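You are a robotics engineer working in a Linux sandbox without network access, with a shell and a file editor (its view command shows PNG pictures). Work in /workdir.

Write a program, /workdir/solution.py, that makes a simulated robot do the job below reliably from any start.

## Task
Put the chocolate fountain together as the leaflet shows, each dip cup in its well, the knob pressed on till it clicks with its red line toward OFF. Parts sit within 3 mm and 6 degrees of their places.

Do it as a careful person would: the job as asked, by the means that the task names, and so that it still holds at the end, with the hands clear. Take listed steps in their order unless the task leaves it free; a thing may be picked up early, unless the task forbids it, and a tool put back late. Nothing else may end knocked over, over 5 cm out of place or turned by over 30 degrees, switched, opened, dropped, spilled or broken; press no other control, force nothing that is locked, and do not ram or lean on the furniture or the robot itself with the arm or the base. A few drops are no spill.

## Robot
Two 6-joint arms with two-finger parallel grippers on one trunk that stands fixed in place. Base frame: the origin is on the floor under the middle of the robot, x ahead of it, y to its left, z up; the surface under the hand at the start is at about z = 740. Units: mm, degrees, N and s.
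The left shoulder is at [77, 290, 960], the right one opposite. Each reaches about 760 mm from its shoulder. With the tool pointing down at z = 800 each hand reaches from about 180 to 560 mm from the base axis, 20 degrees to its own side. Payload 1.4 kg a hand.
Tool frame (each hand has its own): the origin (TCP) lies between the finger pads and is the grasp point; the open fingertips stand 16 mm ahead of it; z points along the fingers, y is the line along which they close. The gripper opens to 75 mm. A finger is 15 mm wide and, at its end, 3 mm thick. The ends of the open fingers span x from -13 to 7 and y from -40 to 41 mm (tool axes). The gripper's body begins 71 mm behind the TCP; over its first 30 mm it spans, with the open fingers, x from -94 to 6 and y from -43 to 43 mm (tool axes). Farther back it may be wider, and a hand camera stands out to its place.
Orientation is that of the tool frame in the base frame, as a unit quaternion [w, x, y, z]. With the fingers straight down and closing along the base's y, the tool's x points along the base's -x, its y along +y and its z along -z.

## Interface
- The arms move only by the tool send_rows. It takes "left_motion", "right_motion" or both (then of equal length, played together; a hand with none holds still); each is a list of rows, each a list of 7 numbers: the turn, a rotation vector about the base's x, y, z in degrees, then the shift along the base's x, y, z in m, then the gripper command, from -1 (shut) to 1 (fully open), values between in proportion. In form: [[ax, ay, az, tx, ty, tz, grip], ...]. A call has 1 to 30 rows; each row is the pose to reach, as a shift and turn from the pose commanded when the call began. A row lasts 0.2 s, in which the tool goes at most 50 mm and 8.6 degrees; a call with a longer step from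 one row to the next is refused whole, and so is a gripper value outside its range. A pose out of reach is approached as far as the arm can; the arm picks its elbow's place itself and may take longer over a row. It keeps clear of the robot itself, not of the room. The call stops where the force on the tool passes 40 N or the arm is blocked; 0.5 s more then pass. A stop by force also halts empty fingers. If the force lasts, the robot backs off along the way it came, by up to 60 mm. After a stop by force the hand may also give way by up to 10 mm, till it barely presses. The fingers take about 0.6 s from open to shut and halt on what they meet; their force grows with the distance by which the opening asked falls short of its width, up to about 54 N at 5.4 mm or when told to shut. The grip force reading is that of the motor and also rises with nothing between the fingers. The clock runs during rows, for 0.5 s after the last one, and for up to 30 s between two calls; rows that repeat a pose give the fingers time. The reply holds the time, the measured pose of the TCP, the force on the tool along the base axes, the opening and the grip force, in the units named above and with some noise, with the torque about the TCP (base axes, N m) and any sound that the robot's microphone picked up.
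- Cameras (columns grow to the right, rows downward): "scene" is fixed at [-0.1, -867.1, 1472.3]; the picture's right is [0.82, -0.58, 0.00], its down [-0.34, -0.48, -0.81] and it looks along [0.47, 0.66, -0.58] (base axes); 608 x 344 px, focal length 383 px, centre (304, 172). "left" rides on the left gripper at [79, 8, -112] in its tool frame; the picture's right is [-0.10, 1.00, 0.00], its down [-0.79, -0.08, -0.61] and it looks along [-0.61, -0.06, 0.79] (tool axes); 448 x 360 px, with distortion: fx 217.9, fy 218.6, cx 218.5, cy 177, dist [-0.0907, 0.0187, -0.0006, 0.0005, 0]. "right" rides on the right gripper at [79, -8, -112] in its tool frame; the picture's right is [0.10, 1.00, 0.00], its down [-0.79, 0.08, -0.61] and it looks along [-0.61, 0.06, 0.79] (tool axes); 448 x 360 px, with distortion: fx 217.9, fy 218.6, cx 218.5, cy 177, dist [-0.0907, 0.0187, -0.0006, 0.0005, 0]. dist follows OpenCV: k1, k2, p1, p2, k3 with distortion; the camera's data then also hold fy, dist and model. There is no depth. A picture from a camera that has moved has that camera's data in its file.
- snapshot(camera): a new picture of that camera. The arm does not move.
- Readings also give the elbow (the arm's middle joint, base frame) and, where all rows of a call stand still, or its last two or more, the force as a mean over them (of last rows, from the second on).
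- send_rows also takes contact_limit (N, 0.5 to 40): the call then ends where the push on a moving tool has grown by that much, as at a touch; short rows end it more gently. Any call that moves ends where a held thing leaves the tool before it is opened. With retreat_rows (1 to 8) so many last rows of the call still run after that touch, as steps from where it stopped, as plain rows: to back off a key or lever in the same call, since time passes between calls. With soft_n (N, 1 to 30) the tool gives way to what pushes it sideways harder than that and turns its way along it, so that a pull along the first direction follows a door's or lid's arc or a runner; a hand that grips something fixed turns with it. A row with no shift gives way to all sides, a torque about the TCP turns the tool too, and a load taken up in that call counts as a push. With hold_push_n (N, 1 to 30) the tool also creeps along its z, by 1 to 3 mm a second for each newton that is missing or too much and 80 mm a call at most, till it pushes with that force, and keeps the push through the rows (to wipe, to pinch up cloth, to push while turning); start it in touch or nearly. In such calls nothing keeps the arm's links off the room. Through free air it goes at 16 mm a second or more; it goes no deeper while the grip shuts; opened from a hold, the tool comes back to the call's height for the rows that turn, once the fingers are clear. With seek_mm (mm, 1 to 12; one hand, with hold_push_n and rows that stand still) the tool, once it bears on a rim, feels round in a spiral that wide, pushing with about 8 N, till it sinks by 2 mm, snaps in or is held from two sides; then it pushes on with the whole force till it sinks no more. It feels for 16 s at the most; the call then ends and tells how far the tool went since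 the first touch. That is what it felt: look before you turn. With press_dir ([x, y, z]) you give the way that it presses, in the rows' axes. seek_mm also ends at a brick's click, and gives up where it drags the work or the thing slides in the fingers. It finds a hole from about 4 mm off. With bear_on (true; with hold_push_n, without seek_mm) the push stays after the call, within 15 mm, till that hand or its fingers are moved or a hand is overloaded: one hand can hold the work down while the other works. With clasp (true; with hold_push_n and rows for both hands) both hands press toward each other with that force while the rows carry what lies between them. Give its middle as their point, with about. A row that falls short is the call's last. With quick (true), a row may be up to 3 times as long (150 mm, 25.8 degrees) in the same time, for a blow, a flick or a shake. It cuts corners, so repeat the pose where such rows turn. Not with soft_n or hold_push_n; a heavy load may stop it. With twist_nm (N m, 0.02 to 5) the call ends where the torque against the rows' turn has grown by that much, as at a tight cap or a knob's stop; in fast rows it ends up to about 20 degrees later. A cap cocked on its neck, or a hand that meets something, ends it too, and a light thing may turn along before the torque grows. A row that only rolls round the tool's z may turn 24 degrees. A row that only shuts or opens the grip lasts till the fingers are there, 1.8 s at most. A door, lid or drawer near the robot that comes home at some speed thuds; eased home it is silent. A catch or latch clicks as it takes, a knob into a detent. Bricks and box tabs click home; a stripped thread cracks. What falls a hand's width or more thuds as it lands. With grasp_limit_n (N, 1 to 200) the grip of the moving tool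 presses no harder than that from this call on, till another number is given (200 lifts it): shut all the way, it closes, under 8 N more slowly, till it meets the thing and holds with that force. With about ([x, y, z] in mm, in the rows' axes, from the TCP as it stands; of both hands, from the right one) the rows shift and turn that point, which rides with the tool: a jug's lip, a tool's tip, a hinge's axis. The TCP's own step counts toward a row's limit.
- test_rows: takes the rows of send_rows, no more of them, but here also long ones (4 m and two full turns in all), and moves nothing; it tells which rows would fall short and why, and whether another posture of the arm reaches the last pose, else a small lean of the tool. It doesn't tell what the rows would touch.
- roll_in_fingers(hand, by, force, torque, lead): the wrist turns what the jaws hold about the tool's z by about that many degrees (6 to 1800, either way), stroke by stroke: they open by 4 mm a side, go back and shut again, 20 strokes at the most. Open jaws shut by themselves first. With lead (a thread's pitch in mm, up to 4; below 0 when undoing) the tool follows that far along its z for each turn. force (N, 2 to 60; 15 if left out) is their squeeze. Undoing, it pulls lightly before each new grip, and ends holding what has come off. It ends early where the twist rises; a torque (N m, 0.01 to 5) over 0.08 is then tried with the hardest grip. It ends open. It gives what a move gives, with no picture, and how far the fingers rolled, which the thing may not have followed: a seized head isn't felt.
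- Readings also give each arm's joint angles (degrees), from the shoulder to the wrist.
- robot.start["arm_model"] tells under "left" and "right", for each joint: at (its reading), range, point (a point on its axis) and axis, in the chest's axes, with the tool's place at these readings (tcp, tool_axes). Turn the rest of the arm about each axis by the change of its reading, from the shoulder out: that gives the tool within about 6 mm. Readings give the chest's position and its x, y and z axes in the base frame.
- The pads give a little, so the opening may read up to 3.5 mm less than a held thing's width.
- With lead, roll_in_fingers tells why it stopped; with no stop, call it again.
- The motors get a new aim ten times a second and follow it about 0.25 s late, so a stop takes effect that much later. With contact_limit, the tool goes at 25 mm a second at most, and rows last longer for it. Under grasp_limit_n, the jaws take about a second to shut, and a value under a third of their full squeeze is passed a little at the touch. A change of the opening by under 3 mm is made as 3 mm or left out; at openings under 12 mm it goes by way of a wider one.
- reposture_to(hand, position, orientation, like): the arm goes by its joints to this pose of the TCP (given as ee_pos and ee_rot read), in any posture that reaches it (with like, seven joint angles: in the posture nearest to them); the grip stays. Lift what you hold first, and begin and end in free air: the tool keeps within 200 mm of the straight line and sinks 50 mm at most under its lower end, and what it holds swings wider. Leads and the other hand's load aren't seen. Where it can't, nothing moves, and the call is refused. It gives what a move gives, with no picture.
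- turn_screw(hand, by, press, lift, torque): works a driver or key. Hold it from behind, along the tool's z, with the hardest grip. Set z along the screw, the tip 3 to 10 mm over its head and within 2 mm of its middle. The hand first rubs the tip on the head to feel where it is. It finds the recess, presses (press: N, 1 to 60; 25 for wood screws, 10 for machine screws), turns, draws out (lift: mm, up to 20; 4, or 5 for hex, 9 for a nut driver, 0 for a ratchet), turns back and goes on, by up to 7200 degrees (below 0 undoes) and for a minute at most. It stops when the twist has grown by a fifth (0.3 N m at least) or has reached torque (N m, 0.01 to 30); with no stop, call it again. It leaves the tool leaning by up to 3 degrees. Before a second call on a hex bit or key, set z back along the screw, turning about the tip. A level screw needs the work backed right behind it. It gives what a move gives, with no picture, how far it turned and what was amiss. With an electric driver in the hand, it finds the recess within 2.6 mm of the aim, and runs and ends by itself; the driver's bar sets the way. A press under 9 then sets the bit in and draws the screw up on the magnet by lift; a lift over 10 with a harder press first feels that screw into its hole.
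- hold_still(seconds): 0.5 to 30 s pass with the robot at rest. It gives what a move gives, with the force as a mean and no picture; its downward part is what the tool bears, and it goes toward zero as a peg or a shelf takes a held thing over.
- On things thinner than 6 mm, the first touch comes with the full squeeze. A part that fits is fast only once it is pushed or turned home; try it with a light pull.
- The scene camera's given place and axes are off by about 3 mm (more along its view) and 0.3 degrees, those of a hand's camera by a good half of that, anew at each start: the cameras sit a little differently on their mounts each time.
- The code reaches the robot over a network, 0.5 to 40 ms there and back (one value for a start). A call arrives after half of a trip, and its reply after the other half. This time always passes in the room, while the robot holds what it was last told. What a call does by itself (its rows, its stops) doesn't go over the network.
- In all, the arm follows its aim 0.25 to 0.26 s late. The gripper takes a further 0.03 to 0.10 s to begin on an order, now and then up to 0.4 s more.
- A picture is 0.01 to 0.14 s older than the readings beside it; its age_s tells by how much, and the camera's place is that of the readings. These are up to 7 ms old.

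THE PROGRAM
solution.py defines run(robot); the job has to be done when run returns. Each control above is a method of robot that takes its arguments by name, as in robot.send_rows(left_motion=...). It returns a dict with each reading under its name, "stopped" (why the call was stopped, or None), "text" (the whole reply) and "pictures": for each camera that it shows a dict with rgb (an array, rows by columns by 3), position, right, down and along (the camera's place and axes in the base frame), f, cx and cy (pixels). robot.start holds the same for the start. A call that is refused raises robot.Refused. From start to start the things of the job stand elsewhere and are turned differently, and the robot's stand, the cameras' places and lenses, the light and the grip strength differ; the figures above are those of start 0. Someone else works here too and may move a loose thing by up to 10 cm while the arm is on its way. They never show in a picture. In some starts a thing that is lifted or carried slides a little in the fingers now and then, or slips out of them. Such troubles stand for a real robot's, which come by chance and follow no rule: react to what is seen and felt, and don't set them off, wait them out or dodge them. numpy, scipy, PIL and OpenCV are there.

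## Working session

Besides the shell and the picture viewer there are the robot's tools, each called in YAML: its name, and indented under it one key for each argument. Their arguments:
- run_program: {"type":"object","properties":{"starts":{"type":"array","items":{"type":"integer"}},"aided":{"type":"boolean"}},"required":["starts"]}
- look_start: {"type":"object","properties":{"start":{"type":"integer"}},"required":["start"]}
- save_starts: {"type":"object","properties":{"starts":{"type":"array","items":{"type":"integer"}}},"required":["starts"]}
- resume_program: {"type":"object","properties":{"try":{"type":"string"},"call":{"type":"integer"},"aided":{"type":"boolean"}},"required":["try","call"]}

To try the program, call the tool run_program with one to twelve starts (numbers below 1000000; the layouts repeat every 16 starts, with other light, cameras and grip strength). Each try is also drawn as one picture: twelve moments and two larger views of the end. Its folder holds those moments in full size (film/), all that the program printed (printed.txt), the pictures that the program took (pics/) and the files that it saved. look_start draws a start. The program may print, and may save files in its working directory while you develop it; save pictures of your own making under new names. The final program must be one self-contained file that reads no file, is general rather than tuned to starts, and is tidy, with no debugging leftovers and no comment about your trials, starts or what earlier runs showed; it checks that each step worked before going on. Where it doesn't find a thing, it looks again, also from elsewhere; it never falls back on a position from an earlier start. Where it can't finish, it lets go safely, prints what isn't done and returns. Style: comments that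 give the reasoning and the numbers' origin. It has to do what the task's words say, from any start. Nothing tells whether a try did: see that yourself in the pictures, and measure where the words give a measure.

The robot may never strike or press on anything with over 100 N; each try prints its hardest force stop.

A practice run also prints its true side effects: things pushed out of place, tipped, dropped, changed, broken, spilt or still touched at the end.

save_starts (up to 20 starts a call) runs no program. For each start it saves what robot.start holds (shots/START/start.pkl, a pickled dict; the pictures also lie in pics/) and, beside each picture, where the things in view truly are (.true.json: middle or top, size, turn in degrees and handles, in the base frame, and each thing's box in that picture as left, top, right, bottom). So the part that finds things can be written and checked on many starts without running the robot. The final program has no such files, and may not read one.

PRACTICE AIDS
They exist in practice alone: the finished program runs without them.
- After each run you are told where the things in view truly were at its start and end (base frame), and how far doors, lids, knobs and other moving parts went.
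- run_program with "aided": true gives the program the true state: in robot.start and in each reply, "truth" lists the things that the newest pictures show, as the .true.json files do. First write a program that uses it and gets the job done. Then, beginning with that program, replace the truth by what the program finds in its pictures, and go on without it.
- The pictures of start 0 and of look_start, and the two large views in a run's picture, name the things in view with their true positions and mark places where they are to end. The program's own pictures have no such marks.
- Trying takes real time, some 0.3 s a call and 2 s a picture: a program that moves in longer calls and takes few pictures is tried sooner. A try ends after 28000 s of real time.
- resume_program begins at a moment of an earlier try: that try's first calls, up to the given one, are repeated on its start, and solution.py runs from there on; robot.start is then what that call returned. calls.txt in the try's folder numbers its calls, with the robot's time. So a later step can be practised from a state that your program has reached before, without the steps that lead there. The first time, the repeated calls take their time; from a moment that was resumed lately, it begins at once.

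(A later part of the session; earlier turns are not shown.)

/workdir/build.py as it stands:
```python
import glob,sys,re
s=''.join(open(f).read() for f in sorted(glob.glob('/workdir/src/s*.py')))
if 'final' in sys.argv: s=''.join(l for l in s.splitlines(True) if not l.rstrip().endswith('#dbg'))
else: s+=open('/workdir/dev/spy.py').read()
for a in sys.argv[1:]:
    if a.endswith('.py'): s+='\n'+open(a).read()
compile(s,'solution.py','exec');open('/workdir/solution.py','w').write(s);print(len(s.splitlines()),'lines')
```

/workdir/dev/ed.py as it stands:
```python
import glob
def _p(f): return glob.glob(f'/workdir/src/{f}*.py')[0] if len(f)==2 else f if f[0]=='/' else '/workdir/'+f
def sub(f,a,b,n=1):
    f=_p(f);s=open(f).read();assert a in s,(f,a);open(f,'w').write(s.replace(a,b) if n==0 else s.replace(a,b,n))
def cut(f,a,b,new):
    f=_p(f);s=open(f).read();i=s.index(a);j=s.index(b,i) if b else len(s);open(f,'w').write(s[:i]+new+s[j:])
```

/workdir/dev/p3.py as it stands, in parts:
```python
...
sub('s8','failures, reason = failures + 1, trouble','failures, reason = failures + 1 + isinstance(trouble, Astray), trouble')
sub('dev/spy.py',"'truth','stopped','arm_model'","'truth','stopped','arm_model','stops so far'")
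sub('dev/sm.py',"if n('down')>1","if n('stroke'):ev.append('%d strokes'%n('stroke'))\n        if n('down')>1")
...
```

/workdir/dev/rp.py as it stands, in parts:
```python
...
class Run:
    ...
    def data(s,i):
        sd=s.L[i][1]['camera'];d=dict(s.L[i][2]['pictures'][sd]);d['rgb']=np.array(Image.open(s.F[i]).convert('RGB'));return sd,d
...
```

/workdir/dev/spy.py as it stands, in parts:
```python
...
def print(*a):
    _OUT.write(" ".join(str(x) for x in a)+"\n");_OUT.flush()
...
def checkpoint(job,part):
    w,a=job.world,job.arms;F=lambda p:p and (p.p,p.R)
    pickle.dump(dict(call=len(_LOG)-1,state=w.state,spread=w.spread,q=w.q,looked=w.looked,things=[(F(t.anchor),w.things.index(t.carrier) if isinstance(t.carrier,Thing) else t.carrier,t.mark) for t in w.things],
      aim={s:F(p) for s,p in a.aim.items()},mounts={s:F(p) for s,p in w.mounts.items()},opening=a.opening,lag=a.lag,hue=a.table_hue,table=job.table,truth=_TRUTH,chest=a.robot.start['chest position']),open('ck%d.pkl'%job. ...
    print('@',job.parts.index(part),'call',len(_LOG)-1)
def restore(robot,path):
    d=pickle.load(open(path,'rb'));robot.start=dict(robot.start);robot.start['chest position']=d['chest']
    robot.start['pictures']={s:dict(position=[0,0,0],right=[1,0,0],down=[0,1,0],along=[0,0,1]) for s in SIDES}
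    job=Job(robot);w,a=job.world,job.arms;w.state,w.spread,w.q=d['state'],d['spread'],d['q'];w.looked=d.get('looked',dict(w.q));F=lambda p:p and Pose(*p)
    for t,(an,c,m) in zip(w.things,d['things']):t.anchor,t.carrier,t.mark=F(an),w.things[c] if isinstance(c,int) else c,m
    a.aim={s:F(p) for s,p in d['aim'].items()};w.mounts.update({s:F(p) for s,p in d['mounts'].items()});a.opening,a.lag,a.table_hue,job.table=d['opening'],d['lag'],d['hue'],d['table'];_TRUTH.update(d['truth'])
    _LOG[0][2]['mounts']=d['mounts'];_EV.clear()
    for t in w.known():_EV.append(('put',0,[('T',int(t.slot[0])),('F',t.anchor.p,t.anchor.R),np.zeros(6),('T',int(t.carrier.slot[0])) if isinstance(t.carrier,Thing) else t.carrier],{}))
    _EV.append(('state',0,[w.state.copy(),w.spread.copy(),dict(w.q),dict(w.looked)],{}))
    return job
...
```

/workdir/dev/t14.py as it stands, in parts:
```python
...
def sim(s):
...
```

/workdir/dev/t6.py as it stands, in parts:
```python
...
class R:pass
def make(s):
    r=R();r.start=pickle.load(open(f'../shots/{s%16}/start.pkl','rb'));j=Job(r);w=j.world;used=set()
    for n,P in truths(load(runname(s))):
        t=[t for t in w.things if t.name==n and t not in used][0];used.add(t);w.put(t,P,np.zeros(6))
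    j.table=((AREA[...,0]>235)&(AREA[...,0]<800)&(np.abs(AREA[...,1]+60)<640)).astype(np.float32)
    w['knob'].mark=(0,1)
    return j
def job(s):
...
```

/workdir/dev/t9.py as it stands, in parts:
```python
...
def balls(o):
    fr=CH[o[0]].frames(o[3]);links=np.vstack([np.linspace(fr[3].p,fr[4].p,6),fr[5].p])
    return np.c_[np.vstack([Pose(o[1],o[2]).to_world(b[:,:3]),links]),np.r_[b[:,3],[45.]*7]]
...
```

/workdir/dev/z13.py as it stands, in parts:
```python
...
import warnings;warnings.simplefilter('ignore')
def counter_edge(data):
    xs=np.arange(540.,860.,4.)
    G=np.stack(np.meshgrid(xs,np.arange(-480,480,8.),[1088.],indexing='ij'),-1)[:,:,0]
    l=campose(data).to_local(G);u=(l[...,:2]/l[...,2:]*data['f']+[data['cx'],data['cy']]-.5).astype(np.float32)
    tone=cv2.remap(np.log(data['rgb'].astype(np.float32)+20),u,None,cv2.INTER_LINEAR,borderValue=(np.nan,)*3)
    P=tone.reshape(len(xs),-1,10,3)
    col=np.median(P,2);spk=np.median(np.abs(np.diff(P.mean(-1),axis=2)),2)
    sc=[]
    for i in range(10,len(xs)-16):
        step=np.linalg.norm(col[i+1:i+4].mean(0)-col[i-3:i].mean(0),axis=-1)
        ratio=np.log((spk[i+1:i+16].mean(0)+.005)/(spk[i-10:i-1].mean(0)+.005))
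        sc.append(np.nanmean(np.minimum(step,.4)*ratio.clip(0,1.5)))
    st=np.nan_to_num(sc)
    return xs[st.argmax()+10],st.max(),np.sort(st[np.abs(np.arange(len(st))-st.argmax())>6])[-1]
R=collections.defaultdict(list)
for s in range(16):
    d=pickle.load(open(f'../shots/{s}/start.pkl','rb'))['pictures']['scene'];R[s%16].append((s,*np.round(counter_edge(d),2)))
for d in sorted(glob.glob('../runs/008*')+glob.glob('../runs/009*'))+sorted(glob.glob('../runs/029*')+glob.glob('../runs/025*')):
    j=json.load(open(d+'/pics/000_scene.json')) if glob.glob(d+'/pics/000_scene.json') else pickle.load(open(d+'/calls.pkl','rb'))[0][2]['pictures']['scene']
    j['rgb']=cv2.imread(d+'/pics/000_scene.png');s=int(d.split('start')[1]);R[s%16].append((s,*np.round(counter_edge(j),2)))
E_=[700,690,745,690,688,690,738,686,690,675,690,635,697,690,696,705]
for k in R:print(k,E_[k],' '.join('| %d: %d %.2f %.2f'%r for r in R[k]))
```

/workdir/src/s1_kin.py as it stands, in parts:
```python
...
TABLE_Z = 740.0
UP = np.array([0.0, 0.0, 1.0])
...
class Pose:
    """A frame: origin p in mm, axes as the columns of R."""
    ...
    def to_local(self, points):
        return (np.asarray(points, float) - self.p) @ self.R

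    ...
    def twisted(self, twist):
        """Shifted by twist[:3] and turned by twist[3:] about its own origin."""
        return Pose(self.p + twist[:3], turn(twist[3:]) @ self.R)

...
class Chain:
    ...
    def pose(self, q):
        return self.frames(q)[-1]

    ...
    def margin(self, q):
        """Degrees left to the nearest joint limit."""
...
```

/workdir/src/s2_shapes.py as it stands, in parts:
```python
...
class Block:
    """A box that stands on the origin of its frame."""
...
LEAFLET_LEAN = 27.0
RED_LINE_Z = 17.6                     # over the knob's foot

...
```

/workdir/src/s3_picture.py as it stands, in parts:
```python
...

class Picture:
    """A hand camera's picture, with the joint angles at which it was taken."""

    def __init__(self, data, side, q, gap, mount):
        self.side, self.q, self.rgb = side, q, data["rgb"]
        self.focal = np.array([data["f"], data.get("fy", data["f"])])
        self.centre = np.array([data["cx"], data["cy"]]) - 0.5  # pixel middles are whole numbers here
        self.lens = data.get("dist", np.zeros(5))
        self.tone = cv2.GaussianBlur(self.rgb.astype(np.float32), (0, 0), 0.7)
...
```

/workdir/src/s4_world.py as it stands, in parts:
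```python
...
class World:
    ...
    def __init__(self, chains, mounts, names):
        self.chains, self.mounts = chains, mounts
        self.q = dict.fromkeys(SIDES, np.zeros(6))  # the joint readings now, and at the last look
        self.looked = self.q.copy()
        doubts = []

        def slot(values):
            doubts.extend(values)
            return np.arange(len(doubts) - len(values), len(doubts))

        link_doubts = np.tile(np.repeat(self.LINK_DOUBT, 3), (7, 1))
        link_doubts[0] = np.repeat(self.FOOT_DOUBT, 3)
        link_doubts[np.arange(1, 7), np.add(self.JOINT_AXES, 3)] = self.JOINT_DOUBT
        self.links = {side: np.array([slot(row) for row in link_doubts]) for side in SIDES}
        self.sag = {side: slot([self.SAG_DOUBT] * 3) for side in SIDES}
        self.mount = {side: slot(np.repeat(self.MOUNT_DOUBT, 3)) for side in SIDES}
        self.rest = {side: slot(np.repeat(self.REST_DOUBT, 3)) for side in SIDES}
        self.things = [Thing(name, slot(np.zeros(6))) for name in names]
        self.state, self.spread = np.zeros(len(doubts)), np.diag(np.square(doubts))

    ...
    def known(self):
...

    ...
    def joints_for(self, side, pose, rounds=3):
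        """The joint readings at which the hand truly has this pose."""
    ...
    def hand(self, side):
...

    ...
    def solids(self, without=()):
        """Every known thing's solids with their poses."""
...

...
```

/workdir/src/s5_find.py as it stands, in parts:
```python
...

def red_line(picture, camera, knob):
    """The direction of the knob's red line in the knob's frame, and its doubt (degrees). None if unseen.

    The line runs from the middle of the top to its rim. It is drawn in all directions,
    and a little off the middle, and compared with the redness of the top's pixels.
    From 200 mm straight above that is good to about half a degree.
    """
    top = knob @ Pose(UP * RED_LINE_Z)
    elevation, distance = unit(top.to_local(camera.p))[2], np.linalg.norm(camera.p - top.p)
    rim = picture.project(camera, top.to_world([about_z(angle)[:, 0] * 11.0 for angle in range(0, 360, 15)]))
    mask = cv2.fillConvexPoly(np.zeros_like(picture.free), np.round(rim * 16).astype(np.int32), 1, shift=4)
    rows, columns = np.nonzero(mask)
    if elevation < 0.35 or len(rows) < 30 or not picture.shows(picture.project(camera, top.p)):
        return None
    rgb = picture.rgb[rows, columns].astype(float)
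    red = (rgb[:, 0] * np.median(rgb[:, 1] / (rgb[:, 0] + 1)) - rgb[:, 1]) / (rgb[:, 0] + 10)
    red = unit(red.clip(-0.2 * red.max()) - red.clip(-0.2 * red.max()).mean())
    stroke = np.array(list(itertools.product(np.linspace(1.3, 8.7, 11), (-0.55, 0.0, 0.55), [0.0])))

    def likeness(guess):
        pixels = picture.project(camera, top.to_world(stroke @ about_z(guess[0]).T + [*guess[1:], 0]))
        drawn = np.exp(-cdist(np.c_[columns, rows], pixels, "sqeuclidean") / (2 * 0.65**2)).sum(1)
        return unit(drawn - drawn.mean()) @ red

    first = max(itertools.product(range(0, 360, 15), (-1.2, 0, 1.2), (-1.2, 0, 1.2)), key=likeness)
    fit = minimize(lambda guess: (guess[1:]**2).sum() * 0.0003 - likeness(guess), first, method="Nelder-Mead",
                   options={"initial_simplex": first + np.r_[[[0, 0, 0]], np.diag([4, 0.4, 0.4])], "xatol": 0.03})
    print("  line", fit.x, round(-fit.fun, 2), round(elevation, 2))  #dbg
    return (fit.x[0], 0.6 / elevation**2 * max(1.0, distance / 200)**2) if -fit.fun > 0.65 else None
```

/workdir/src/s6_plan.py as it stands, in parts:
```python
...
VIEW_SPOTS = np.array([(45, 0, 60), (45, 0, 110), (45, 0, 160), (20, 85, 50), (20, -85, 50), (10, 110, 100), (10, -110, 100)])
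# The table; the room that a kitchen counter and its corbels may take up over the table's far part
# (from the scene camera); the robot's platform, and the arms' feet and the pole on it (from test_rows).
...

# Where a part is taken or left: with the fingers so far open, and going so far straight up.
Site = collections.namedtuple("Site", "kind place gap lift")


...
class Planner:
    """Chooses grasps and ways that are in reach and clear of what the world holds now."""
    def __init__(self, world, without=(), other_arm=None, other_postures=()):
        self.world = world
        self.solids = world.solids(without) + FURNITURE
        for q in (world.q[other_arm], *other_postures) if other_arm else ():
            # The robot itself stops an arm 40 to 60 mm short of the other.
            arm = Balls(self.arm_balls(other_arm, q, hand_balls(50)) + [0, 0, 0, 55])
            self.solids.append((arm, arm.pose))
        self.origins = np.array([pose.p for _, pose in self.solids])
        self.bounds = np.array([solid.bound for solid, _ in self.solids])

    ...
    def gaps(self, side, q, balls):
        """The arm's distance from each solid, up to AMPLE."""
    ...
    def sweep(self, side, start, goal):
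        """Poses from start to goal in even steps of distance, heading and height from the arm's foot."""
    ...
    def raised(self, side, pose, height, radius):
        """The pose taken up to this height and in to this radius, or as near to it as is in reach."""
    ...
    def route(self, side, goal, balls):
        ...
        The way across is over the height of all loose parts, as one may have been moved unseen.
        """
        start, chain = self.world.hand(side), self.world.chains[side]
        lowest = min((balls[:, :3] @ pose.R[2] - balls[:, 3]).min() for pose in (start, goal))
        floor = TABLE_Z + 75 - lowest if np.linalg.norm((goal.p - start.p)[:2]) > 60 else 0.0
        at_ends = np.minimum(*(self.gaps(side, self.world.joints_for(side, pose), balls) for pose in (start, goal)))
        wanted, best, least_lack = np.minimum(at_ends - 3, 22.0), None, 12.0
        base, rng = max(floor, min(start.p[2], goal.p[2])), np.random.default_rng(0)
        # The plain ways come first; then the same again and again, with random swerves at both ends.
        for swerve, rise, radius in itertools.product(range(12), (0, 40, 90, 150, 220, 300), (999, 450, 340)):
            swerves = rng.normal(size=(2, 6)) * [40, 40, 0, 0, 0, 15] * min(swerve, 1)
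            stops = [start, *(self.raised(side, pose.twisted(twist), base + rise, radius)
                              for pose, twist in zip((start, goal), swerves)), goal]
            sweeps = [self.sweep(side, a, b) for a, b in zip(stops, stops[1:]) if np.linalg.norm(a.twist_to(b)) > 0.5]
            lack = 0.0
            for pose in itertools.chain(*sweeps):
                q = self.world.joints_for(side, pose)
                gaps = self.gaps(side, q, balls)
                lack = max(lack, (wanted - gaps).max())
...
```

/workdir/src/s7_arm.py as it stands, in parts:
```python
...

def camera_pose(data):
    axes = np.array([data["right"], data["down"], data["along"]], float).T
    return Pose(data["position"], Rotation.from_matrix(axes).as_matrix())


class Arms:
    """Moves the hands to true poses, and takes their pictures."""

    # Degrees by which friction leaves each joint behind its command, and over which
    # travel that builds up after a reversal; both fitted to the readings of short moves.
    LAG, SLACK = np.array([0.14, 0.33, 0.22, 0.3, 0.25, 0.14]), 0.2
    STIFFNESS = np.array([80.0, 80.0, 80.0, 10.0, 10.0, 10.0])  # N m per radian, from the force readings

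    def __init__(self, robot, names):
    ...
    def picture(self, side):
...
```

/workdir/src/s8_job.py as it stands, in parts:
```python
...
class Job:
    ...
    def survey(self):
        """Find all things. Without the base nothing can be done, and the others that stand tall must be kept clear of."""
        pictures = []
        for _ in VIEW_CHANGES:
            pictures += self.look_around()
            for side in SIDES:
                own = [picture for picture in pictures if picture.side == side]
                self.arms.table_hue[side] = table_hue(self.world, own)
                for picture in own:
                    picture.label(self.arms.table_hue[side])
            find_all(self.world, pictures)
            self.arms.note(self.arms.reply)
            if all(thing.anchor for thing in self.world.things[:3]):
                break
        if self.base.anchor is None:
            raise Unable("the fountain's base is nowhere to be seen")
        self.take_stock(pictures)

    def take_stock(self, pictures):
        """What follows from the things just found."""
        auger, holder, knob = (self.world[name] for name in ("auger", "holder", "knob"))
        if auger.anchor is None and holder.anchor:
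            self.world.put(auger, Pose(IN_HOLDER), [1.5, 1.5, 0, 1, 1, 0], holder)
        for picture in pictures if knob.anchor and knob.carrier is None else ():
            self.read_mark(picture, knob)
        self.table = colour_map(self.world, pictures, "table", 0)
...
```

```bash
cd /workdir/dev; export OMP_NUM_THREADS=1 OPENBLAS_NUM_THREADS=1; cat > p4.py <<'E'
from ed import *
cut('s6','# The table; the room that','\n\n# Where a part is taken','''# The table; the robot's platform, and the arms' feet and the pole on it (as test_rows tells them).
FURNITURE = (Block((1000, 2000, 40), Pose([650, 0, TABLE_Z - 40])),
             Block((320, 980, 280), Pose([0, 0, 600])),
             Block((240, 720, 170), Pose([0, 0, 880])))
''')
sub('s6','self.solids = world.solids(without) + FURNITURE','self.solids = world.solids(without) + [(block, block.pose) for block in FURNITURE + world.overhang]')
sub('s4','''        self.looked = self.q.copy()
''','''        self.looked = self.q.copy()
        self.overhang = ()  # blocks that hang over the table
''')
sub('s5','''def red_line(''','''def counter_edge(data):
    """How far ahead the granite counter over the table's far part begins, from the scene camera's picture.

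    The picture is laid out flat at the height of the counter's underside. Its edge
    is where, all along a line, the colour changes and a speckle sets in.
    """
    ahead = np.arange(540.0, 860.0, 4.0)
    grid = np.stack(np.meshgrid(ahead, np.arange(-480, 480, 8.0), [COUNTER_Z], indexing="ij"), -1)[:, :, 0]
    local = camera_pose(data).to_local(grid)
    pixels = (local[..., :2] / local[..., 2:] * data["f"] + [data["cx"], data["cy"]] - 0.5).astype(np.float32)
    tone = cv2.remap(np.log(data["rgb"].astype(np.float32) + 20), pixels, None, cv2.INTER_LINEAR, borderValue=[np.nan] * 3)
    strips = tone.reshape(len(ahead), -1, 10, 3)
    colour, speckle = np.median(strips, 2), np.median(np.abs(np.diff(strips.mean(-1))), 2) + 0.005

    def evidence(row):
        step = np.linalg.norm(colour[row + 1:row + 4].mean(0) - colour[row - 3:row].mean(0), axis=-1)
        terms = step.clip(0, 0.4) * np.log(speckle[row + 1:row + 16].mean(0) / speckle[row - 10:row - 1].mean(0)).clip(0, 1.5)
        return np.nansum(terms) / max(np.isfinite(terms).sum(), 1)

    return ahead[max(range(10, len(ahead) - 16), key=evidence)]


def red_line(''')
sub('s2','''RED_LINE_Z =''','''COUNTER_Z = 1088.0                    # the underside of the kitchen counter, which is 42 mm thick
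RED_LINE_Z =''')
cut('s7','def camera_pose(data):','class Arms:','')
sub('s3','''class Picture:''','''def camera_pose(data):
    axes = np.array([data["right"], data["down"], data["along"]], float).T
    return Pose(data["position"], Rotation.from_matrix(axes).as_matrix())


class Picture:''')
sub('s8','''        self.take_stock(pictures)

    def take_stock''','''        self.take_stock(pictures)
        # The counter doesn't reach over the auger's holder; corbels carry it from 70 mm behind its edge.
        edge, holder = counter_edge(self.arms.robot.start["pictures"]["scene"]), self.world["holder"]
        edge = max(edge, holder.anchor.p[0] if holder.anchor else 0.0) - 5
        print("counter", edge)  #dbg
        self.world.overhang = (Block((600, 2000, 50), Pose([edge + 300, 0, COUNTER_Z - 4])),
                               Block((400, 2000, 80), Pose([edge + 270, 0, COUNTER_Z - 80])))

    def take_stock''')
sub('dev/spy.py',"looked=w.looked,things","looked=w.looked,overhang=[(b.size,b.pose.p) for b in w.overhang],things")
sub('dev/spy.py',"    _LOG[0][2]['mounts']","    w.overhang=tuple(Block(s,Pose(p-UP*s/2)) for s,p in d['overhang'])\n    _LOG[0][2]['mounts']")
sub('dev/t6.py',"    w['knob'].mark=(0,1)\n","""    w['knob'].mark=(0,1);edge=max(counter_edge(r.start['pictures']['scene']),w['holder'].anchor.p[0] if w['holder'].anchor else 0)-5
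    w.overhang=(Block((600,2000,50),Pose([edge+300,0,COUNTER_Z-4])),Block((400,2000,80),Pose([edge+270,0,COUNTER_Z-80])))
""")
E
python3 p4.py; timeout 570 python3 t14.py
```

```text
16 39s 
17 39s 
18 35s knob l45 194.0
19 56s teal r24 24.6>
20 38s 
21 37s 
22 51s knob r1 151.0>, knob r41 73.1
23 37s 
24 55s teal r40 36.4>
25 36s 
26 42s pink cup FAIL carry no way is clear
27 37s 
28 52s knob r30 113.9>, teal r53 93.8
29 53s teal r33 25.0>
30 37s 
31 36s 
```

```bash
cd /workdir/dev; export OMP_NUM_THREADS=1 OPENBLAS_NUM_THREADS=1; cat > t15.py <<'E'
from t14 import *
rt=Planner.route
def route(pl,side,goal,balls):
    r=rt(pl,side,goal,balls)
    if r is None:
        w=pl.world;start=w.hand(side);ch=w.chains[side];P=lambda *a:print(*a,file=sys.stderr)
        names=[t.name for t in w.known() if t.carrier!=side for s in t.kind.solids]+['table','plat','pole','counter','corbel','arm']
        P(side,start.p,goal.p,w.q[side],w.joints_for(side,goal))
        for nm,p in(('start',start),('goal',goal)):P(nm,[(n,round(g)) for n,g in zip(names,pl.gaps(side,w.joints_for(side,p),balls)) if g<25])
        lowest=min((balls[:,:3]@p.R[2]-balls[:,3]).min() for p in(start,goal));base=TABLE_Z+75-lowest
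        for rise in(0,40,90):
          for rad in(999,450):
            st=[start,*(pl.raised(side,p,base+rise,rad) for p in(start,goal)),goal];Q=[w.joints_for(side,p) for a,b in zip(st,st[1:]) for p in pl.sweep(side,a,b)]
            G=np.min([pl.gaps(side,q,balls) for q in Q],0);P(rise,rad,st[1].p,st[2].p,min(map(ch.margin,Q)),[(n,round(g)) for n,g in zip(names,G) if g<22])
    return r
Planner.route=route
print(sim(int(sys.argv[1])))
E
python3 t15.py 26
```

```text
26 47s pink cup FAIL carry no way is clearright [ 725.96 -297.61  808.71] [445.36 131.41 824.71] [ -6.    69.2   52.45   5.18  30.97 -21.08] [ 54.52  46.36  94.34 -15.49 -26.93  17.72]
start [('yellow cup', 4), ('auger', 13), ('auger', 18), ('table', 24)]
goal [('base', 14)]
0 999 [ 725.96 -297.61  859.51] [445.36 131.41 859.51] 41.43466349256871 [('base', 14), ('base', 9), ('leaflet', 9), ('teal cup', 18), ('yellow cup', 16), ('auger', -29), ('auger', -20)]
0 450 [ 509.9  -298.42  859.51] [359.68  35.5  859.51] 40.09476329620844 [('base', 14), ('holder', -8), ('auger', -19), ('auger', -23)]
40 999 [ 725.96 -297.61  899.51] [445.36 131.41 899.51] 35.91901526753007 [('base', 14), ('yellow cup', 21), ('auger', -15), ('auger', -20), ('corbel', 5)]
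40 450 [ 509.9  -298.42  899.51] [359.68  35.5  899.51] 43.28957506831492 [('base', 14), ('holder', 10), ('auger', -19), ('auger', -21)]
90 999 [ 715.96 -297.65  949.51] [445.36 131.41 949.51] 32.61150202468483 [('base', 14), ('auger', -11), ('auger', -14), ('counter', 3), ('corbel', 12)]
90 450 [ 509.9  -298.42  949.51] [359.68  35.5  949.51] 49.258942378244456 [('base', 14), ('auger', -18), ('auger', -23)]
```

```bash
cd /workdir/dev; export OMP_NUM_THREADS=1 OPENBLAS_NUM_THREADS=1; cat > t16.py <<'E'
from t14 import *
# how often does a random swerve give a way?
rt=Planner.route
def route(self,side,goal,balls):
    r=rt(self,side,goal,balls)
    if r is None:
        start,chain=self.world.hand(side),self.world.chains[side];P=lambda *a:print(*a,file=sys.stderr)
        lowest=min((balls[:,:3]@p.R[2]-balls[:,3]).min() for p in(start,goal));base=TABLE_Z+75-lowest
        at_ends=np.minimum(*(self.gaps(side,self.world.joints_for(side,pose),balls) for pose in(start,goal)));wanted=np.minimum(at_ends-3,22.);rng=np.random.default_rng(0)
        for sig in(40,80):
          t0=time.time()
          for k in range(700):
            rise,radius=rng.choice((0,40,90,150,220,300)),rng.choice((999,450,340));sw=rng.normal(size=(2,6))*[sig,sig,0,0,0,15]
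            stops=[start,*(self.raised(side,p.twisted(t),base+rise,radius) for p,t in zip((start,goal),sw)),goal];lack=0
            for pose in itertools.chain(*[self.sweep(side,a,b) for a,b in zip(stops,stops[1:])]):
                q=self.world.joints_for(side,pose);g=self.gaps(side,q,balls);lack=max(lack,(wanted-g).max())
                if chain.margin(q)<-3 or (g<np.minimum(wanted,5)).any():break
            else:P(sig,k,rise,radius,sw[0].round(),round(lack,1))
          P(time.time()-t0)
    return r
Planner.route=route
print(sim(int(sys.argv[1])))
E
python3 t16.py 26 2>&1 | head -40
```

```text
40 419 300 999 [-13. -94.  -0.  -0.  -0.   6.] 6.8
40 563 150 450 [ -71. -110.   -0.    0.   -0.   16.] 5.0
40 570 220 999 [-39. -38.   0.   0.  -0.  18.] 10.5
40 648 90 450 [ -21. -105.    0.    0.   -0.   29.] 7.5
7.539963006973267
80 43 220 450 [  52. -201.   -0.    0.    0.   12.] 0
80 69 220 999 [-26. -56.  -0.  -0.  -0.  24.] 7.4
80 79 90 450 [ -11. -134.    0.   -0.    0.   -3.] 6.7
80 112 90 450 [  -7. -143.   -0.   -0.    0.  -11.] 7.1
80 128 150 999 [-104.  -45.   -0.   -0.   -0.   -6.] 10.2
80 137 300 340 [  63. -222.   -0.    0.   -0.    4.] 14.5
80 149 150 999 [-114.  -48.   -0.   -0.   -0.   19.] 7.5
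80 199 220 450 [-135. -153.    0.   -0.   -0.  -23.] 1.7
80 202 220 999 [  4. -96.  -0.   0.   0.  10.] 10.1
80 211 150 450 [  72. -172.   -0.    0.    0.  -27.] 8.4
80 231 150 450 [ -92. -125.   -0.   -0.   -0.   29.] 0
80 235 90 999 [ 113. -220.    0.   -0.    0.   -1.] 9.5
80 293 0 450 [-115.  -97.   -0.    0.    0.   24.] 13.1
80 306 220 999 [  31. -104.    0.    0.    0.   11.] 3.1
80 329 220 999 [-179.  -86.    0.    0.    0.   17.] 0
80 330 220 999 [-114. -103.    0.    0.   -0.   10.] 11.6
80 352 0 450 [ -49. -131.    0.    0.    0.   -3.] 9.3
80 382 220 450 [  10. -139.   -0.    0.    0.    6.] 3.2
80 435 40 450 [-100.  -92.    0.    0.   -0.   35.] 12.5
80 504 90 999 [-37. -17.  -0.  -0.   0.  -5.] 15.6
80 518 40 450 [ 110. -136.   -0.    0.    0.   12.] 9.7
80 572 40 450 [ 121. -137.    0.   -0.    0.   11.] 10.0
80 596 220 340 [ -37. -184.    0.   -0.    0.   10.] 6.9
80 606 300 450 [  45. -146.   -0.   -0.    0.   -5.] 6.0
80 622 300 340 [  14. -244.   -0.   -0.   -0.    4.] 1.5
80 657 300 999 [ -80. -157.   -0.    0.    0.  -12.] 3.1
80 677 150 450 [ -18. -121.    0.   -0.   -0.   -8.] 10.3
80 678 90 450 [  68. -135.    0.   -0.    0.   34.] 2.7
80 679 90 450 [-127. -183.    0.   -0.    0.    4.] 0
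80 680 300 999 [-10. -91.   0.   0.  -0.   8.] 6.8
8.591856956481934
26 60s pink cup FAIL carry no way is clear
```

```bash
cd /workdir/dev; export OMP_NUM_THREADS=1 OPENBLAS_NUM_THREADS=1; python3 - <<'E'
from ed import *
sub('s6','itertools.product(range(12), (0, 40','itertools.product(range(50), (0, 40')
sub('s6','rng.normal(size=(2, 6)) * [40, 40, 0, 0, 0, 15] * min(swerve, 1)','rng.normal(size=(2, 6)) * [20, 20, 0, 0, 0, 5] * min(1.5 * swerve, 4.5)')
sub('s6','with random swerves at both ends','with ever wider random swerves at both ends')
E
python3 t14.py 26 24; cd ..; python3 build.py
```

```text
26 40s pink r59 193.5
24 55s teal r40 36.4>
2080 lines
```

run_program:
  starts: [34,38,37,42,43,44,45,47]
  aided: true

```text
start 34: the program ran to its end; ended at 633 s after 403 calls; force stops 0; side effects: none; picture: runs/033_start34/film.png
truly, at the start (base frame, mm): fountain base middle [525.0, 80.0, 777.0], turned -90.0 degrees; fountain basin middle [424.0, 385.0, 769.0], turned -85.0 degrees; long tower sleeve middle [553.0, 297.0, 762.0], turned -106.0 degrees; large fountain tier middle [617.0, 441.0, 756.0], turned 97.0 degrees; short tower sleeve middle [677.0, 203.0, 755.0], turned -1.0 degrees; medium fountain tier middle [383.0, -154.0, 756.0], turned 110.0 degrees; short tower sleeve middle [375.0, -14.0, 755.0], turned 134.0 degrees; small fountain tier middle [417.0, -274.0, 756.0], turned 92.0 degrees; fountain auger middle [558.0, -310.0, 864.0], turned -102.0 degrees; fountain crown middle [374.0, 210.0, 753.0], turned -58.0 degrees; pink dip cup middle [426.0, -403.0, 763.0], turned 83.0 degrees; teal dip cup middle [498.0, -172.0, 763.0], turned 85.0 degrees; yellow dip cup middle [551.0, -410.0, 763.0], turned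 -8.0 degrees; purple dip cup middle [662.0, -75.0, 763.0], turned 21.0 degrees; control knob middle [675.0, 55.0, 749.0], turned 46.0 degrees; auger holder middle [558.0, -310.0, 770.0], turned -102.0 degrees
truly, at the end (base frame, mm): fountain base middle [525.0, 80.0, 777.0], turned -90.0 degrees; fountain basin middle [544.0, 79.0, 835.0], turned -123.0 degrees; large fountain tier middle [545.0, 79.0, 908.0], turned 47.0 degrees; short tower sleeve middle [545.0, 78.0, 977.0], turned 0.0 degrees; medium fountain tier middle [545.0, 78.0, 954.0], turned 133.0 degrees; small fountain tier middle [545.0, 78.0, 1000.0], turned 133.0 degrees; fountain auger middle [545.0, 79.0, 922.0], turned -64.0 degrees; fountain crown middle [546.0, 78.0, 1021.0], turned -39.0 degrees; pink dip cup middle [485.0, 198.0, 775.0], turned 149.0 degrees; teal dip cup middle [564.0, 198.0, 775.0], turned 126.0 degrees; yellow dip cup middle [485.0, -38.0, 775.0], turned 37.0 degrees; purple dip cup middle [565.0, -39.0, 775.0], turned 28.0 degrees; control knob middle [459.0, 80.0, 775.0], turned -93.0 degrees; auger holder middle [557.0, -310.0, 770.0], turned -102.0 degrees

start 38: the program ran to its end; ended at 601 s after 392 calls; force stops 0; side effects: none; picture: runs/033_start38/film.png
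truly, at the start (base frame, mm): fountain base middle [563.0, -4.0, 777.0], turned 91.0 degrees; fountain basin middle [493.0, 361.0, 769.0], turned 122.0 degrees; long tower sleeve middle [490.0, 210.0, 762.0], turned -94.0 degrees; large fountain tier middle [680.0, 279.0, 756.0], turned -180.0 degrees; short tower sleeve middle [424.0, 181.0, 755.0], turned 13.0 degrees; medium fountain tier middle [420.0, -258.0, 756.0], turned -90.0 degrees; short tower sleeve middle [424.0, -98.0, 755.0], turned 85.0 degrees; small fountain tier middle [461.0, -388.0, 756.0], turned -179.0 degrees; fountain auger middle [651.0, -392.0, 864.0], turned -88.0 degrees; fountain crown middle [349.0, 159.0, 753.0], turned -107.0 degrees; pink dip cup middle [561.0, -387.0, 763.0], turned -82.0 degrees; teal dip cup middle [456.0, -505.0, 763.0], turned -2.0 degrees; yellow dip cup middle [522.0, -267.0, 763.0], turned -126.0 degrees; purple dip cup middle [618.0, -229.0, 763.0], turned 104.0 degrees; control knob middle [389.0, -154.0, 749.0], turned -4.0 degrees; auger holder middle [651.0, -392.0, 770.0], turned -88.0 degrees
truly, at the end (base frame, mm): fountain base middle [563.0, -4.0, 777.0], turned 91.0 degrees; fountain basin middle [545.0, -4.0, 835.0], turned 81.0 degrees; large fountain tier middle [546.0, -4.0, 908.0], turned 150.0 degrees; short tower sleeve middle [546.0, -4.0, 931.0], turned 6.0 degrees; medium fountain tier middle [547.0, -4.0, 954.0], turned -66.0 degrees; short tower sleeve middle [546.0, -4.0, 977.0], turned 88.0 degrees; small fountain tier middle [547.0, -5.0, 1000.0], turned -135.0 degrees; fountain auger middle [546.0, -5.0, 922.0], turned -47.0 degrees; fountain crown middle [548.0, -4.0, 1021.0], turned -133.0 degrees; pink dip cup middle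 [607.0, -121.0, 775.0], turned -55.0 degrees; teal dip cup middle [526.0, -122.0, 775.0], turned 46.0 degrees; purple dip cup middle [522.0, 114.0, 775.0], turned 126.0 degrees

start 37: the program ran to its end; ended at 790 s after 598 calls; force stops 0; side effects: fountain short1 on the floor; picture: runs/033_start37/film.png
truly, at the start (base frame, mm): fountain base middle [506.0, -70.0, 777.0], turned -90.0 degrees; fountain basin middle [375.0, 205.0, 769.0], turned 100.0 degrees; long tower sleeve middle [566.0, 150.0, 762.0], turned -68.0 degrees; large fountain tier middle [752.0, 290.0, 756.0], turned 6.0 degrees; short tower sleeve middle [392.0, 362.0, 755.0], turned -152.0 degrees; medium fountain tier middle [330.0, -339.0, 756.0], turned -10.0 degrees; short tower sleeve middle [357.0, -174.0, 755.0], turned 140.0 degrees; small fountain tier middle [366.0, -528.0, 756.0], turned 140.0 degrees; fountain auger middle [604.0, -447.0, 864.0], turned -104.0 degrees; fountain crown middle [326.0, 68.0, 753.0], turned -21.0 degrees; pink dip cup middle [493.0, -421.0, 763.0], turned -21.0 degrees; teal dip cup middle [466.0, -535.0, 763.0], turned -168.0 degrees; yellow dip cup middle [438.0, -337.0, 763.0], turned -137.0 degrees; purple dip cup middle [552.0, -298.0, 763.0], turned 39.0 degrees; control knob middle [339.0, -52.0, 749.0], turned -25.0 degrees; auger holder middle [604.0, -447.0, 770.0], turned -104.0 degrees
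truly, at the end (base frame, mm): fountain base middle [506.0, -70.0, 777.0], turned -90.0 degrees; fountain basin middle [524.0, -70.0, 835.0], turned 68.0 degrees; large fountain tier middle [524.0, -70.0, 908.0], turned -16.0 degrees; medium fountain tier middle [524.0, -70.0, 954.0], turned 65.0 degrees; short tower sleeve middle [524.0, -70.0, 931.0], turned 141.0 degrees; small fountain tier middle [366.0, -528.0, 756.0], turned 140.0 degrees; fountain auger middle [604.0, -447.0, 864.0], turned -104.0 degrees; fountain crown middle [326.0, 68.0, 753.0], turned -21.0 degrees; pink dip cup middle [466.0, 48.0, 775.0], turned 40.0 degrees; teal dip cup middle [547.0, 49.0, 775.0], turned -105.0 degrees; yellow dip cup middle [465.0, -188.0, 775.0], turned -115.0 degrees; purple dip cup middle [546.0, -188.0, 775.0], turned 50.0 degrees; control knob middle [440.0, -69.0, 775.0], turned -91.0 degrees; auger holder middle [604.0, -447.0, 770.0], turned -104.0 degrees

start 42: the program ran to its end; ended at 1044 s after 755 calls; force stops 0; side effects: fountain large on the floor; fountain short1 on the floor; fountain medium on the floor; fountain short2 on the floor; fountain auger is still touched; picture: runs/033_start42/film.png
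truly, at the start (base frame, mm): fountain base middle [500.0, 19.0, 777.0], turned -86.0 degrees; fountain basin middle [371.0, 361.0, 769.0], turned 24.0 degrees; long tower sleeve middle [530.0, 226.0, 762.0], turned -98.0 degrees; large fountain tier middle [628.0, 413.0, 756.0], turned -172.0 degrees; short tower sleeve middle [604.0, 263.0, 755.0], turned -12.0 degrees; medium fountain tier middle [398.0, -227.0, 756.0], turned -140.0 degrees; short tower sleeve middle [331.0, 7.0, 755.0], turned -63.0 degrees; small fountain tier middle [362.0, -371.0, 756.0], turned 93.0 degrees; fountain auger middle [587.0, -293.0, 864.0], turned -88.0 degrees; fountain crown middle [352.0, 140.0, 753.0], turned -79.0 degrees; pink dip cup middle [732.0, -294.0, 763.0], turned -168.0 degrees; teal dip cup middle [506.0, -387.0, 763.0], turned 99.0 degrees; yellow dip cup middle [643.0, -393.0, 763.0], turned 79.0 degrees; purple dip cup middle [571.0, -195.0, 763.0], turned -88.0 degrees; control knob middle [343.0, -127.0, 749.0], turned -84.0 degrees; auger holder middle [587.0, -293.0, 770.0], turned -88.0 degrees
truly, at the end (base frame, mm): fountain base middle [500.0, 19.0, 777.0], turned -86.0 degrees; fountain basin middle [518.0, 20.0, 835.0], turned -10.0 degrees; long tower sleeve middle [481.0, 39.0, 836.0], turned -120.0 degrees; short tower sleeve middle [-721.0, 1058.0, 20.0], turned 175.0 degrees; small fountain tier middle [295.0, -9.0, 762.0], turned -62.0 degrees; fountain crown middle [296.0, 201.0, 753.0], turned -73.0 degrees; pink dip cup middle [451.0, 134.0, 775.0], turned -176.0 degrees; teal dip cup middle [532.0, 140.0, 775.0], turned 167.0 degrees; yellow dip cup middle [469.0, -101.0, 775.0], turned 107.0 degrees; purple dip cup middle [549.0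, -95.0, 775.0], turned -81.0 degrees; control knob middle [434.0, 14.0, 775.0], turned -86.0 degrees; auger holder middle [586.0, -293.0, 770.0], turned -88.0 degrees

start 43: the program ran to its end; ended at 621 s after 347 calls; force stops 0; side effects: none; picture: runs/033_start43/film.png
truly, at the start (base frame, mm): fountain base middle [483.0, 84.0, 777.0], turned -90.0 degrees; fountain basin middle [315.0, 367.0, 769.0], turned -5.0 degrees; long tower sleeve middle [530.0, 504.0, 762.0], turned -14.0 degrees; large fountain tier middle [647.0, 358.0, 756.0], turned -27.0 degrees; short tower sleeve middle [459.0, 343.0, 755.0], turned 32.0 degrees; medium fountain tier middle [278.0, -121.0, 756.0], turned -95.0 degrees; short tower sleeve middle [444.0, -306.0, 755.0], turned 43.0 degrees; small fountain tier middle [265.0, -261.0, 756.0], turned -86.0 degrees; fountain auger middle [537.0, -249.0, 864.0], turned -99.0 degrees; fountain crown middle [310.0, 200.0, 753.0], turned -167.0 degrees; pink dip cup middle [382.0, -206.0, 763.0], turned 69.0 degrees; teal dip cup middle [367.0, -282.0, 763.0], turned -167.0 degrees; yellow dip cup middle [624.0, -363.0, 763.0], turned -66.0 degrees; purple dip cup middle [542.0, -148.0, 763.0], turned -157.0 degrees; control knob middle [276.0, -35.0, 749.0], turned -62.0 degrees; auger holder middle [537.0, -249.0, 770.0], turned -99.0 degrees
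truly, at the end (base frame, mm): fountain base middle [483.0, 84.0, 777.0], turned -90.0 degrees; fountain basin middle [315.0, 367.0, 769.0], turned -5.0 degrees; long tower sleeve middle [530.0, 504.0, 762.0], turned -14.0 degrees; large fountain tier middle [647.0, 358.0, 756.0], turned -27.0 degrees; short tower sleeve middle [459.0, 343.0, 755.0], turned 32.0 degrees; medium fountain tier middle [278.0, -121.0, 756.0], turned -95.0 degrees; short tower sleeve middle [444.0, -306.0, 755.0], turned 43.0 degrees; small fountain tier middle [265.0, -261.0, 756.0], turned -86.0 degrees; fountain auger middle [537.0, -249.0, 864.0], turned -99.0 degrees; fountain crown middle [310.0, 200.0, 753.0], turned -167.0 degrees; pink dip cup middle [442.0, 201.0, 775.0], turned 112.0 degrees; teal dip cup middle [522.0, 202.0, 775.0], turned -99.0 degrees; yellow dip cup middle [624.0, -363.0, 763.0], turned -66.0 degrees; purple dip cup middle [524.0, -32.0, 775.0], turned -139.0 degrees; control knob middle [417.0, 84.0, 775.0], turned -90.0 degrees; auger holder middle [537.0, -249.0, 770.0], turned -99.0 degrees

start 44: the program ran to its end; ended at 537 s after 375 calls; force stops 0; side effects: none; picture: runs/033_start44/film.png
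truly, at the start (base frame, mm): fountain base middle [489.0, -104.0, 777.0], turned -92.0 degrees; fountain basin middle [376.0, 250.0, 769.0], turned 164.0 degrees; long tower sleeve middle [517.0, 122.0, 762.0], turned -78.0 degrees; large fountain tier middle [656.0, 259.0, 756.0], turned 63.0 degrees; short tower sleeve middle [623.0, 121.0, 755.0], turned -180.0 degrees; medium fountain tier middle [524.0, -336.0, 756.0], turned -93.0 degrees; short tower sleeve middle [336.0, -261.0, 755.0], turned 24.0 degrees; small fountain tier middle [344.0, -470.0, 756.0], turned 14.0 degrees; fountain auger middle [582.0, -470.0, 864.0], turned -92.0 degrees; fountain crown middle [341.0, -113.0, 753.0], turned 21.0 degrees; pink dip cup middle [382.0, -596.0, 763.0], turned -85.0 degrees; teal dip cup middle [745.0, -422.0, 763.0], turned 24.0 degrees; yellow dip cup middle [475.0, -584.0, 763.0], turned -1.0 degrees; purple dip cup middle [419.0, -343.0, 763.0], turned -24.0 degrees; control knob middle [620.0, -99.0, 749.0], turned -105.0 degrees; auger holder middle [582.0, -470.0, 770.0], turned -92.0 degrees
truly, at the end (base frame, mm): fountain base middle [489.0, -104.0, 777.0], turned -92.0 degrees; fountain basin middle [507.0, -105.0, 835.0], turned 131.0 degrees; large fountain tier middle [506.0, -106.0, 908.0], turned 24.0 degrees; medium fountain tier middle [506.0, -106.0, 954.0], turned -65.0 degrees; short tower sleeve middle [506.0, -106.0, 977.0], turned 6.0 degrees; small fountain tier middle [506.0, -106.0, 1000.0], turned 77.0 degrees; fountain auger middle [508.0, -105.0, 922.0], turned -52.0 degrees; fountain crown middle [506.0, -106.0, 1021.0], turned 2.0 degrees; yellow dip cup middle [445.0, -221.0, 775.0], turned 45.0 degrees; purple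 dip cup middle [525.0, -223.0, 775.0], turned -7.0 degrees; auger holder middle [581.0, -469.0, 770.0], turned -92.0 degrees

start 45: the program ran to its end; ended at 587 s after 406 calls; force stops 0; side effects: none; picture: runs/033_start45/film.png
truly, at the start (base frame, mm): fountain base middle [507.0, 32.0, 777.0], turned -100.0 degrees; fountain basin middle [349.0, 380.0, 769.0], turned -125.0 degrees; long tower sleeve middle [731.0, 256.0, 762.0], turned 131.0 degrees; large fountain tier middle [544.0, 405.0, 756.0], turned -73.0 degrees; short tower sleeve middle [628.0, 266.0, 755.0], turned -76.0 degrees; medium fountain tier middle [327.0, -171.0, 756.0], turned -176.0 degrees; short tower sleeve middle [297.0, -56.0, 755.0], turned -33.0 degrees; small fountain tier middle [405.0, -345.0, 756.0], turned 8.0 degrees; fountain auger middle [612.0, -346.0, 864.0], turned -92.0 degrees; fountain crown middle [345.0, 189.0, 753.0], turned 4.0 degrees; pink dip cup middle [594.0, -191.0, 763.0], turned -97.0 degrees; teal dip cup middle [621.0, -475.0, 763.0], turned 131.0 degrees; yellow dip cup middle [470.0, -236.0, 763.0], turned -92.0 degrees; purple dip cup middle [521.0, -348.0, 763.0], turned 38.0 degrees; control knob middle [367.0, 50.0, 749.0], turned 82.0 degrees; auger holder middle [612.0, -346.0, 770.0], turned -92.0 degrees
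truly, at the end (base frame, mm): fountain base middle [507.0, 32.0, 777.0], turned -100.0 degrees; fountain basin middle [525.0, 29.0, 835.0], turned -172.0 degrees; large fountain tier middle [525.0, 29.0, 908.0], turned -115.0 degrees; medium fountain tier middle [525.0, 29.0, 954.0], turned -144.0 degrees; short tower sleeve middle [525.0, 29.0, 977.0], turned -10.0 degrees; small fountain tier middle [525.0, 29.0, 1000.0], turned 30.0 degrees; fountain auger middle [524.0, 29.0, 922.0], turned -51.0 degrees; fountain crown middle [525.0, 29.0, 1021.0], turned 36.0 degrees; pink dip cup middle [488.0, 156.0, 775.0], turned -49.0 degrees; teal dip cup middle [567.0, 141.0, 775.0], turned 167.0 degrees; yellow dip cup middle [448.0, -77.0, 775.0], turned -72.0 degrees; purple dip cup middle [526.0, -92.0, 775.0], turned 64.0 degrees; control knob middle [442.0, 44.0, 775.0], turned -101.0 degrees; auger holder middle [609.0, -346.0, 770.0], turned -92.0 degrees

start 47: the program ran to its end; ended at 422 s after 299 calls; force stops 0; side effects: none; picture: runs/033_start47/film.png
truly, at the start (base frame, mm): fountain base middle [494.0, -165.0, 777.0], turned -91.0 degrees; fountain basin middle [366.0, 153.0, 769.0], turned 121.0 degrees; long tower sleeve middle [519.0, 122.0, 762.0], turned 70.0 degrees; large fountain tier middle [619.0, 221.0, 756.0], turned -89.0 degrees; short tower sleeve middle [681.0, 18.0, 755.0], turned 47.0 degrees; medium fountain tier middle [326.0, -457.0, 756.0], turned -25.0 degrees; short tower sleeve middle [332.0, -142.0, 755.0], turned 144.0 degrees; small fountain tier middle [480.0, -399.0, 756.0], turned 108.0 degrees; fountain auger middle [592.0, -485.0, 864.0], turned -98.0 degrees; fountain crown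 middle [325.0, -6.0, 753.0], turned -81.0 degrees; pink dip cup middle [479.0, -647.0, 763.0], turned 53.0 degrees; teal dip cup middle [438.0, -537.0, 763.0], turned -97.0 degrees; yellow dip cup middle [329.0, -660.0, 763.0], turned 29.0 degrees; purple dip cup middle [361.0, -279.0, 763.0], turned 85.0 degrees; control knob middle [323.0, -219.0, 749.0], turned -144.0 degrees; auger holder middle [592.0, -485.0, 770.0], turned -98.0 degrees
truly, at the end (base frame, mm): fountain base middle [494.0, -165.0, 777.0], turned -91.0 degrees; fountain basin middle [366.0, 153.0, 769.0], turned 121.0 degrees; long tower sleeve middle [519.0, 122.0, 762.0], turned 70.0 degrees; large fountain tier middle [619.0, 221.0, 756.0], turned -89.0 degrees; short tower sleeve middle [681.0, 18.0, 755.0], turned 47.0 degrees; medium fountain tier middle [326.0, -457.0, 756.0], turned -25.0 degrees; short tower sleeve middle [332.0, -142.0, 755.0], turned 144.0 degrees; small fountain tier middle [480.0, -399.0, 756.0], turned 108.0 degrees; fountain auger middle [592.0, -485.0, 864.0], turned -98.0 degrees; fountain crown middle [325.0, -6.0, 753.0], turned -81.0 degrees; pink dip cup middle [284.0, -11.0, 23.0], turned -43.0 degrees; teal dip cup middle [537.0, -48.0, 775.0], turned -41.0 degrees; yellow dip cup middle [329.0, -660.0, 763.0], turned 29.0 degrees; purple dip cup middle [361.0, -279.0, 763.0], turned 85.0 degrees; control knob middle [428.0, -164.0, 775.0], turned -90.0 degrees; auger holder middle [592.0, -485.0, 770.0], turned -98.0 degrees
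```

```bash
cd /workdir/dev; export OMP_NUM_THREADS=1 OPENBLAS_NUM_THREADS=1; python3 sm.py 033 | cut -c1-420
```

```text
033_start34: 404 calls 633s | knob yaw -3.0 base moved [0. 0.] 0 | off: ['medium [ 1 -2  0] t0', 'small  [ 1 -2  0] t0', 'crown [ 2 -2  0] t0', 'short  [ 1 -2  0] t0']
  knob: 13 strokes
  auger: 19 sinks
033_start37: 599 calls 790s | knob yaw -1.0 base moved [0. 0.] 0 | off: ['small  [-159 -458 -244] t0', 'auger [  79 -377  -58] t0', 'crown [-199  138 -268] t0', 'short  [ -1  -1 -22] t1']
  knob: 15 strokes
  pink cup: 3 dips; 3 downs
  large tier: 21 dips; 2 downs; UNABLE it would not go into its seat
  short sleeve: STOP stopped in row 10 (left hand): the held thing left the ; UNABLE the arm was stopped on its way; DROPPED from [430.6 262.9 873.1] [([181.0, 237.0, 24.0], 20); MISSING ['short sleeve'] x11; UNABLE it is nowhere to be seen x11; [387] {'heard': 'thud'}; [389] {'heard': 'thud, thud'}
033_start38: 393 calls 600s | knob yaw 2.0 base moved [0. 0.] 0 | off: ['medium [-3  0  0] t0', 'small  [-3  1  0] t0', 'crown [-4  0  0] t0', 'pink c [-3  0  0] t0', 'yellow [-2 -1  0] t0']
  knob: 15 strokes
  yellow cup: 2 downs
033_start42: 756 calls 1044s | knob yaw 0.0 base moved [0. 0.] 0 | off: ['long s [-36  21 -42] t90', 'large  [ 199 -520 -886] t143', 'short  [-1164  1122  -911] t97', 'medium [-405  165 -886] t133', 'small  [-225  -14 -238] t122', 'auger [-442  121 -824] t90', 'crown [-209  196 -268] t0', 'short  [-3 -2  0] t0']
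  knob: 13 strokes
  auger: 55 sinks; UNABLE it did not stay in its seat x2; MISSING ['auger'] x10; MOVED medium tier 0.23133041657548095 145.23037320551902; MOVED crown 0.09927394997115803 236.86815228956027; UNABLE the fingers did not close on it x10; MOVED short sleeve 0.23695948938443995 74.5619993196086; MOVED small tier 0.22957350217280817 546.4787697964302; MOVED short sleeve 0.19407858153661295 35.88216951760991; MOVED medium t
033_start43: 348 calls 621s | knob yaw 0.0 base moved [0. 0.] 0 | off: ['basin [-187  283  -66] t0', 'long s [  28  420 -116] t0', 'large  [ 145  274 -152] t0', 'short  [ -58 -390 -176] t0', 'medium [-224 -205 -198] t0', 'small  [-237 -345 -244] t0', 'auger [  35 -333  -58] t0', 'crown [-192  116 -268] t0', 'pink c [-2 -1  0] t0', 'yellow [ 180 -329  -12] t0']
  knob: 64 strokes; UNABLE it would not go into its seat
  teal cup: 3 dips
  yellow cup: STOP stopped in row 27 (right hand): the arm was blocked; th; UNABLE the arm was stopped on its way x12; STOP stopped in row 5 (right hand): the arm was blocked (for x3; MISSING [] x5; STOP stopped in row 6 (right hand): the arm was blocked (for x5; STOP stopped in row 4 (right hand): the arm was blocked (for; STOP stopped in row 12 (right hand): the arm was blocked; th x2; [219] {'the right forearm lea
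033_start44: 376 calls 537s | knob yaw -1.0 base moved [0. 0.] 0 | off: []
  knob: 11 strokes
  auger: 19 sinks
033_start45: 407 calls 587s | knob yaw -1.0 base moved [0. 0.] 0 | off: []
  knob: 15 strokes
  teal cup: 3 dips
  purple cup: 3 dips; 3 downs
  long sleeve: [207] {'the left forearm leant on something, up to 27 N': ''}
033_start47: 300 calls 422s | knob yaw 1.0 base moved [0. 0.] 0 | off: ['basin [-152  316  -66] t0', 'long s [   1  287 -116] t0', 'large  [ 100  388 -152] t0', 'short  [-181   20 -176] t0', 'medium [-181 -295 -198] t0', 'small  [ -29 -234 -244] t0', 'auger [  85 -318  -58] t0', 'crown [-190  156 -268] t0', 'pink c [-174   32 -752] t87', 'yellow [-117 -380  -12] t0', 'purple [-172    2  -12] t0']
  knob: 16 strokes
  pink cup: VACANT pink cup 0.09892822662727933; VACANT pink cup 0.11300552253988777; UNABLE the fingers did not close on it; MISSING ['pink cup'] x11; UNABLE it is nowhere to be seen x11; [83] {'heard': 'thud'}
```

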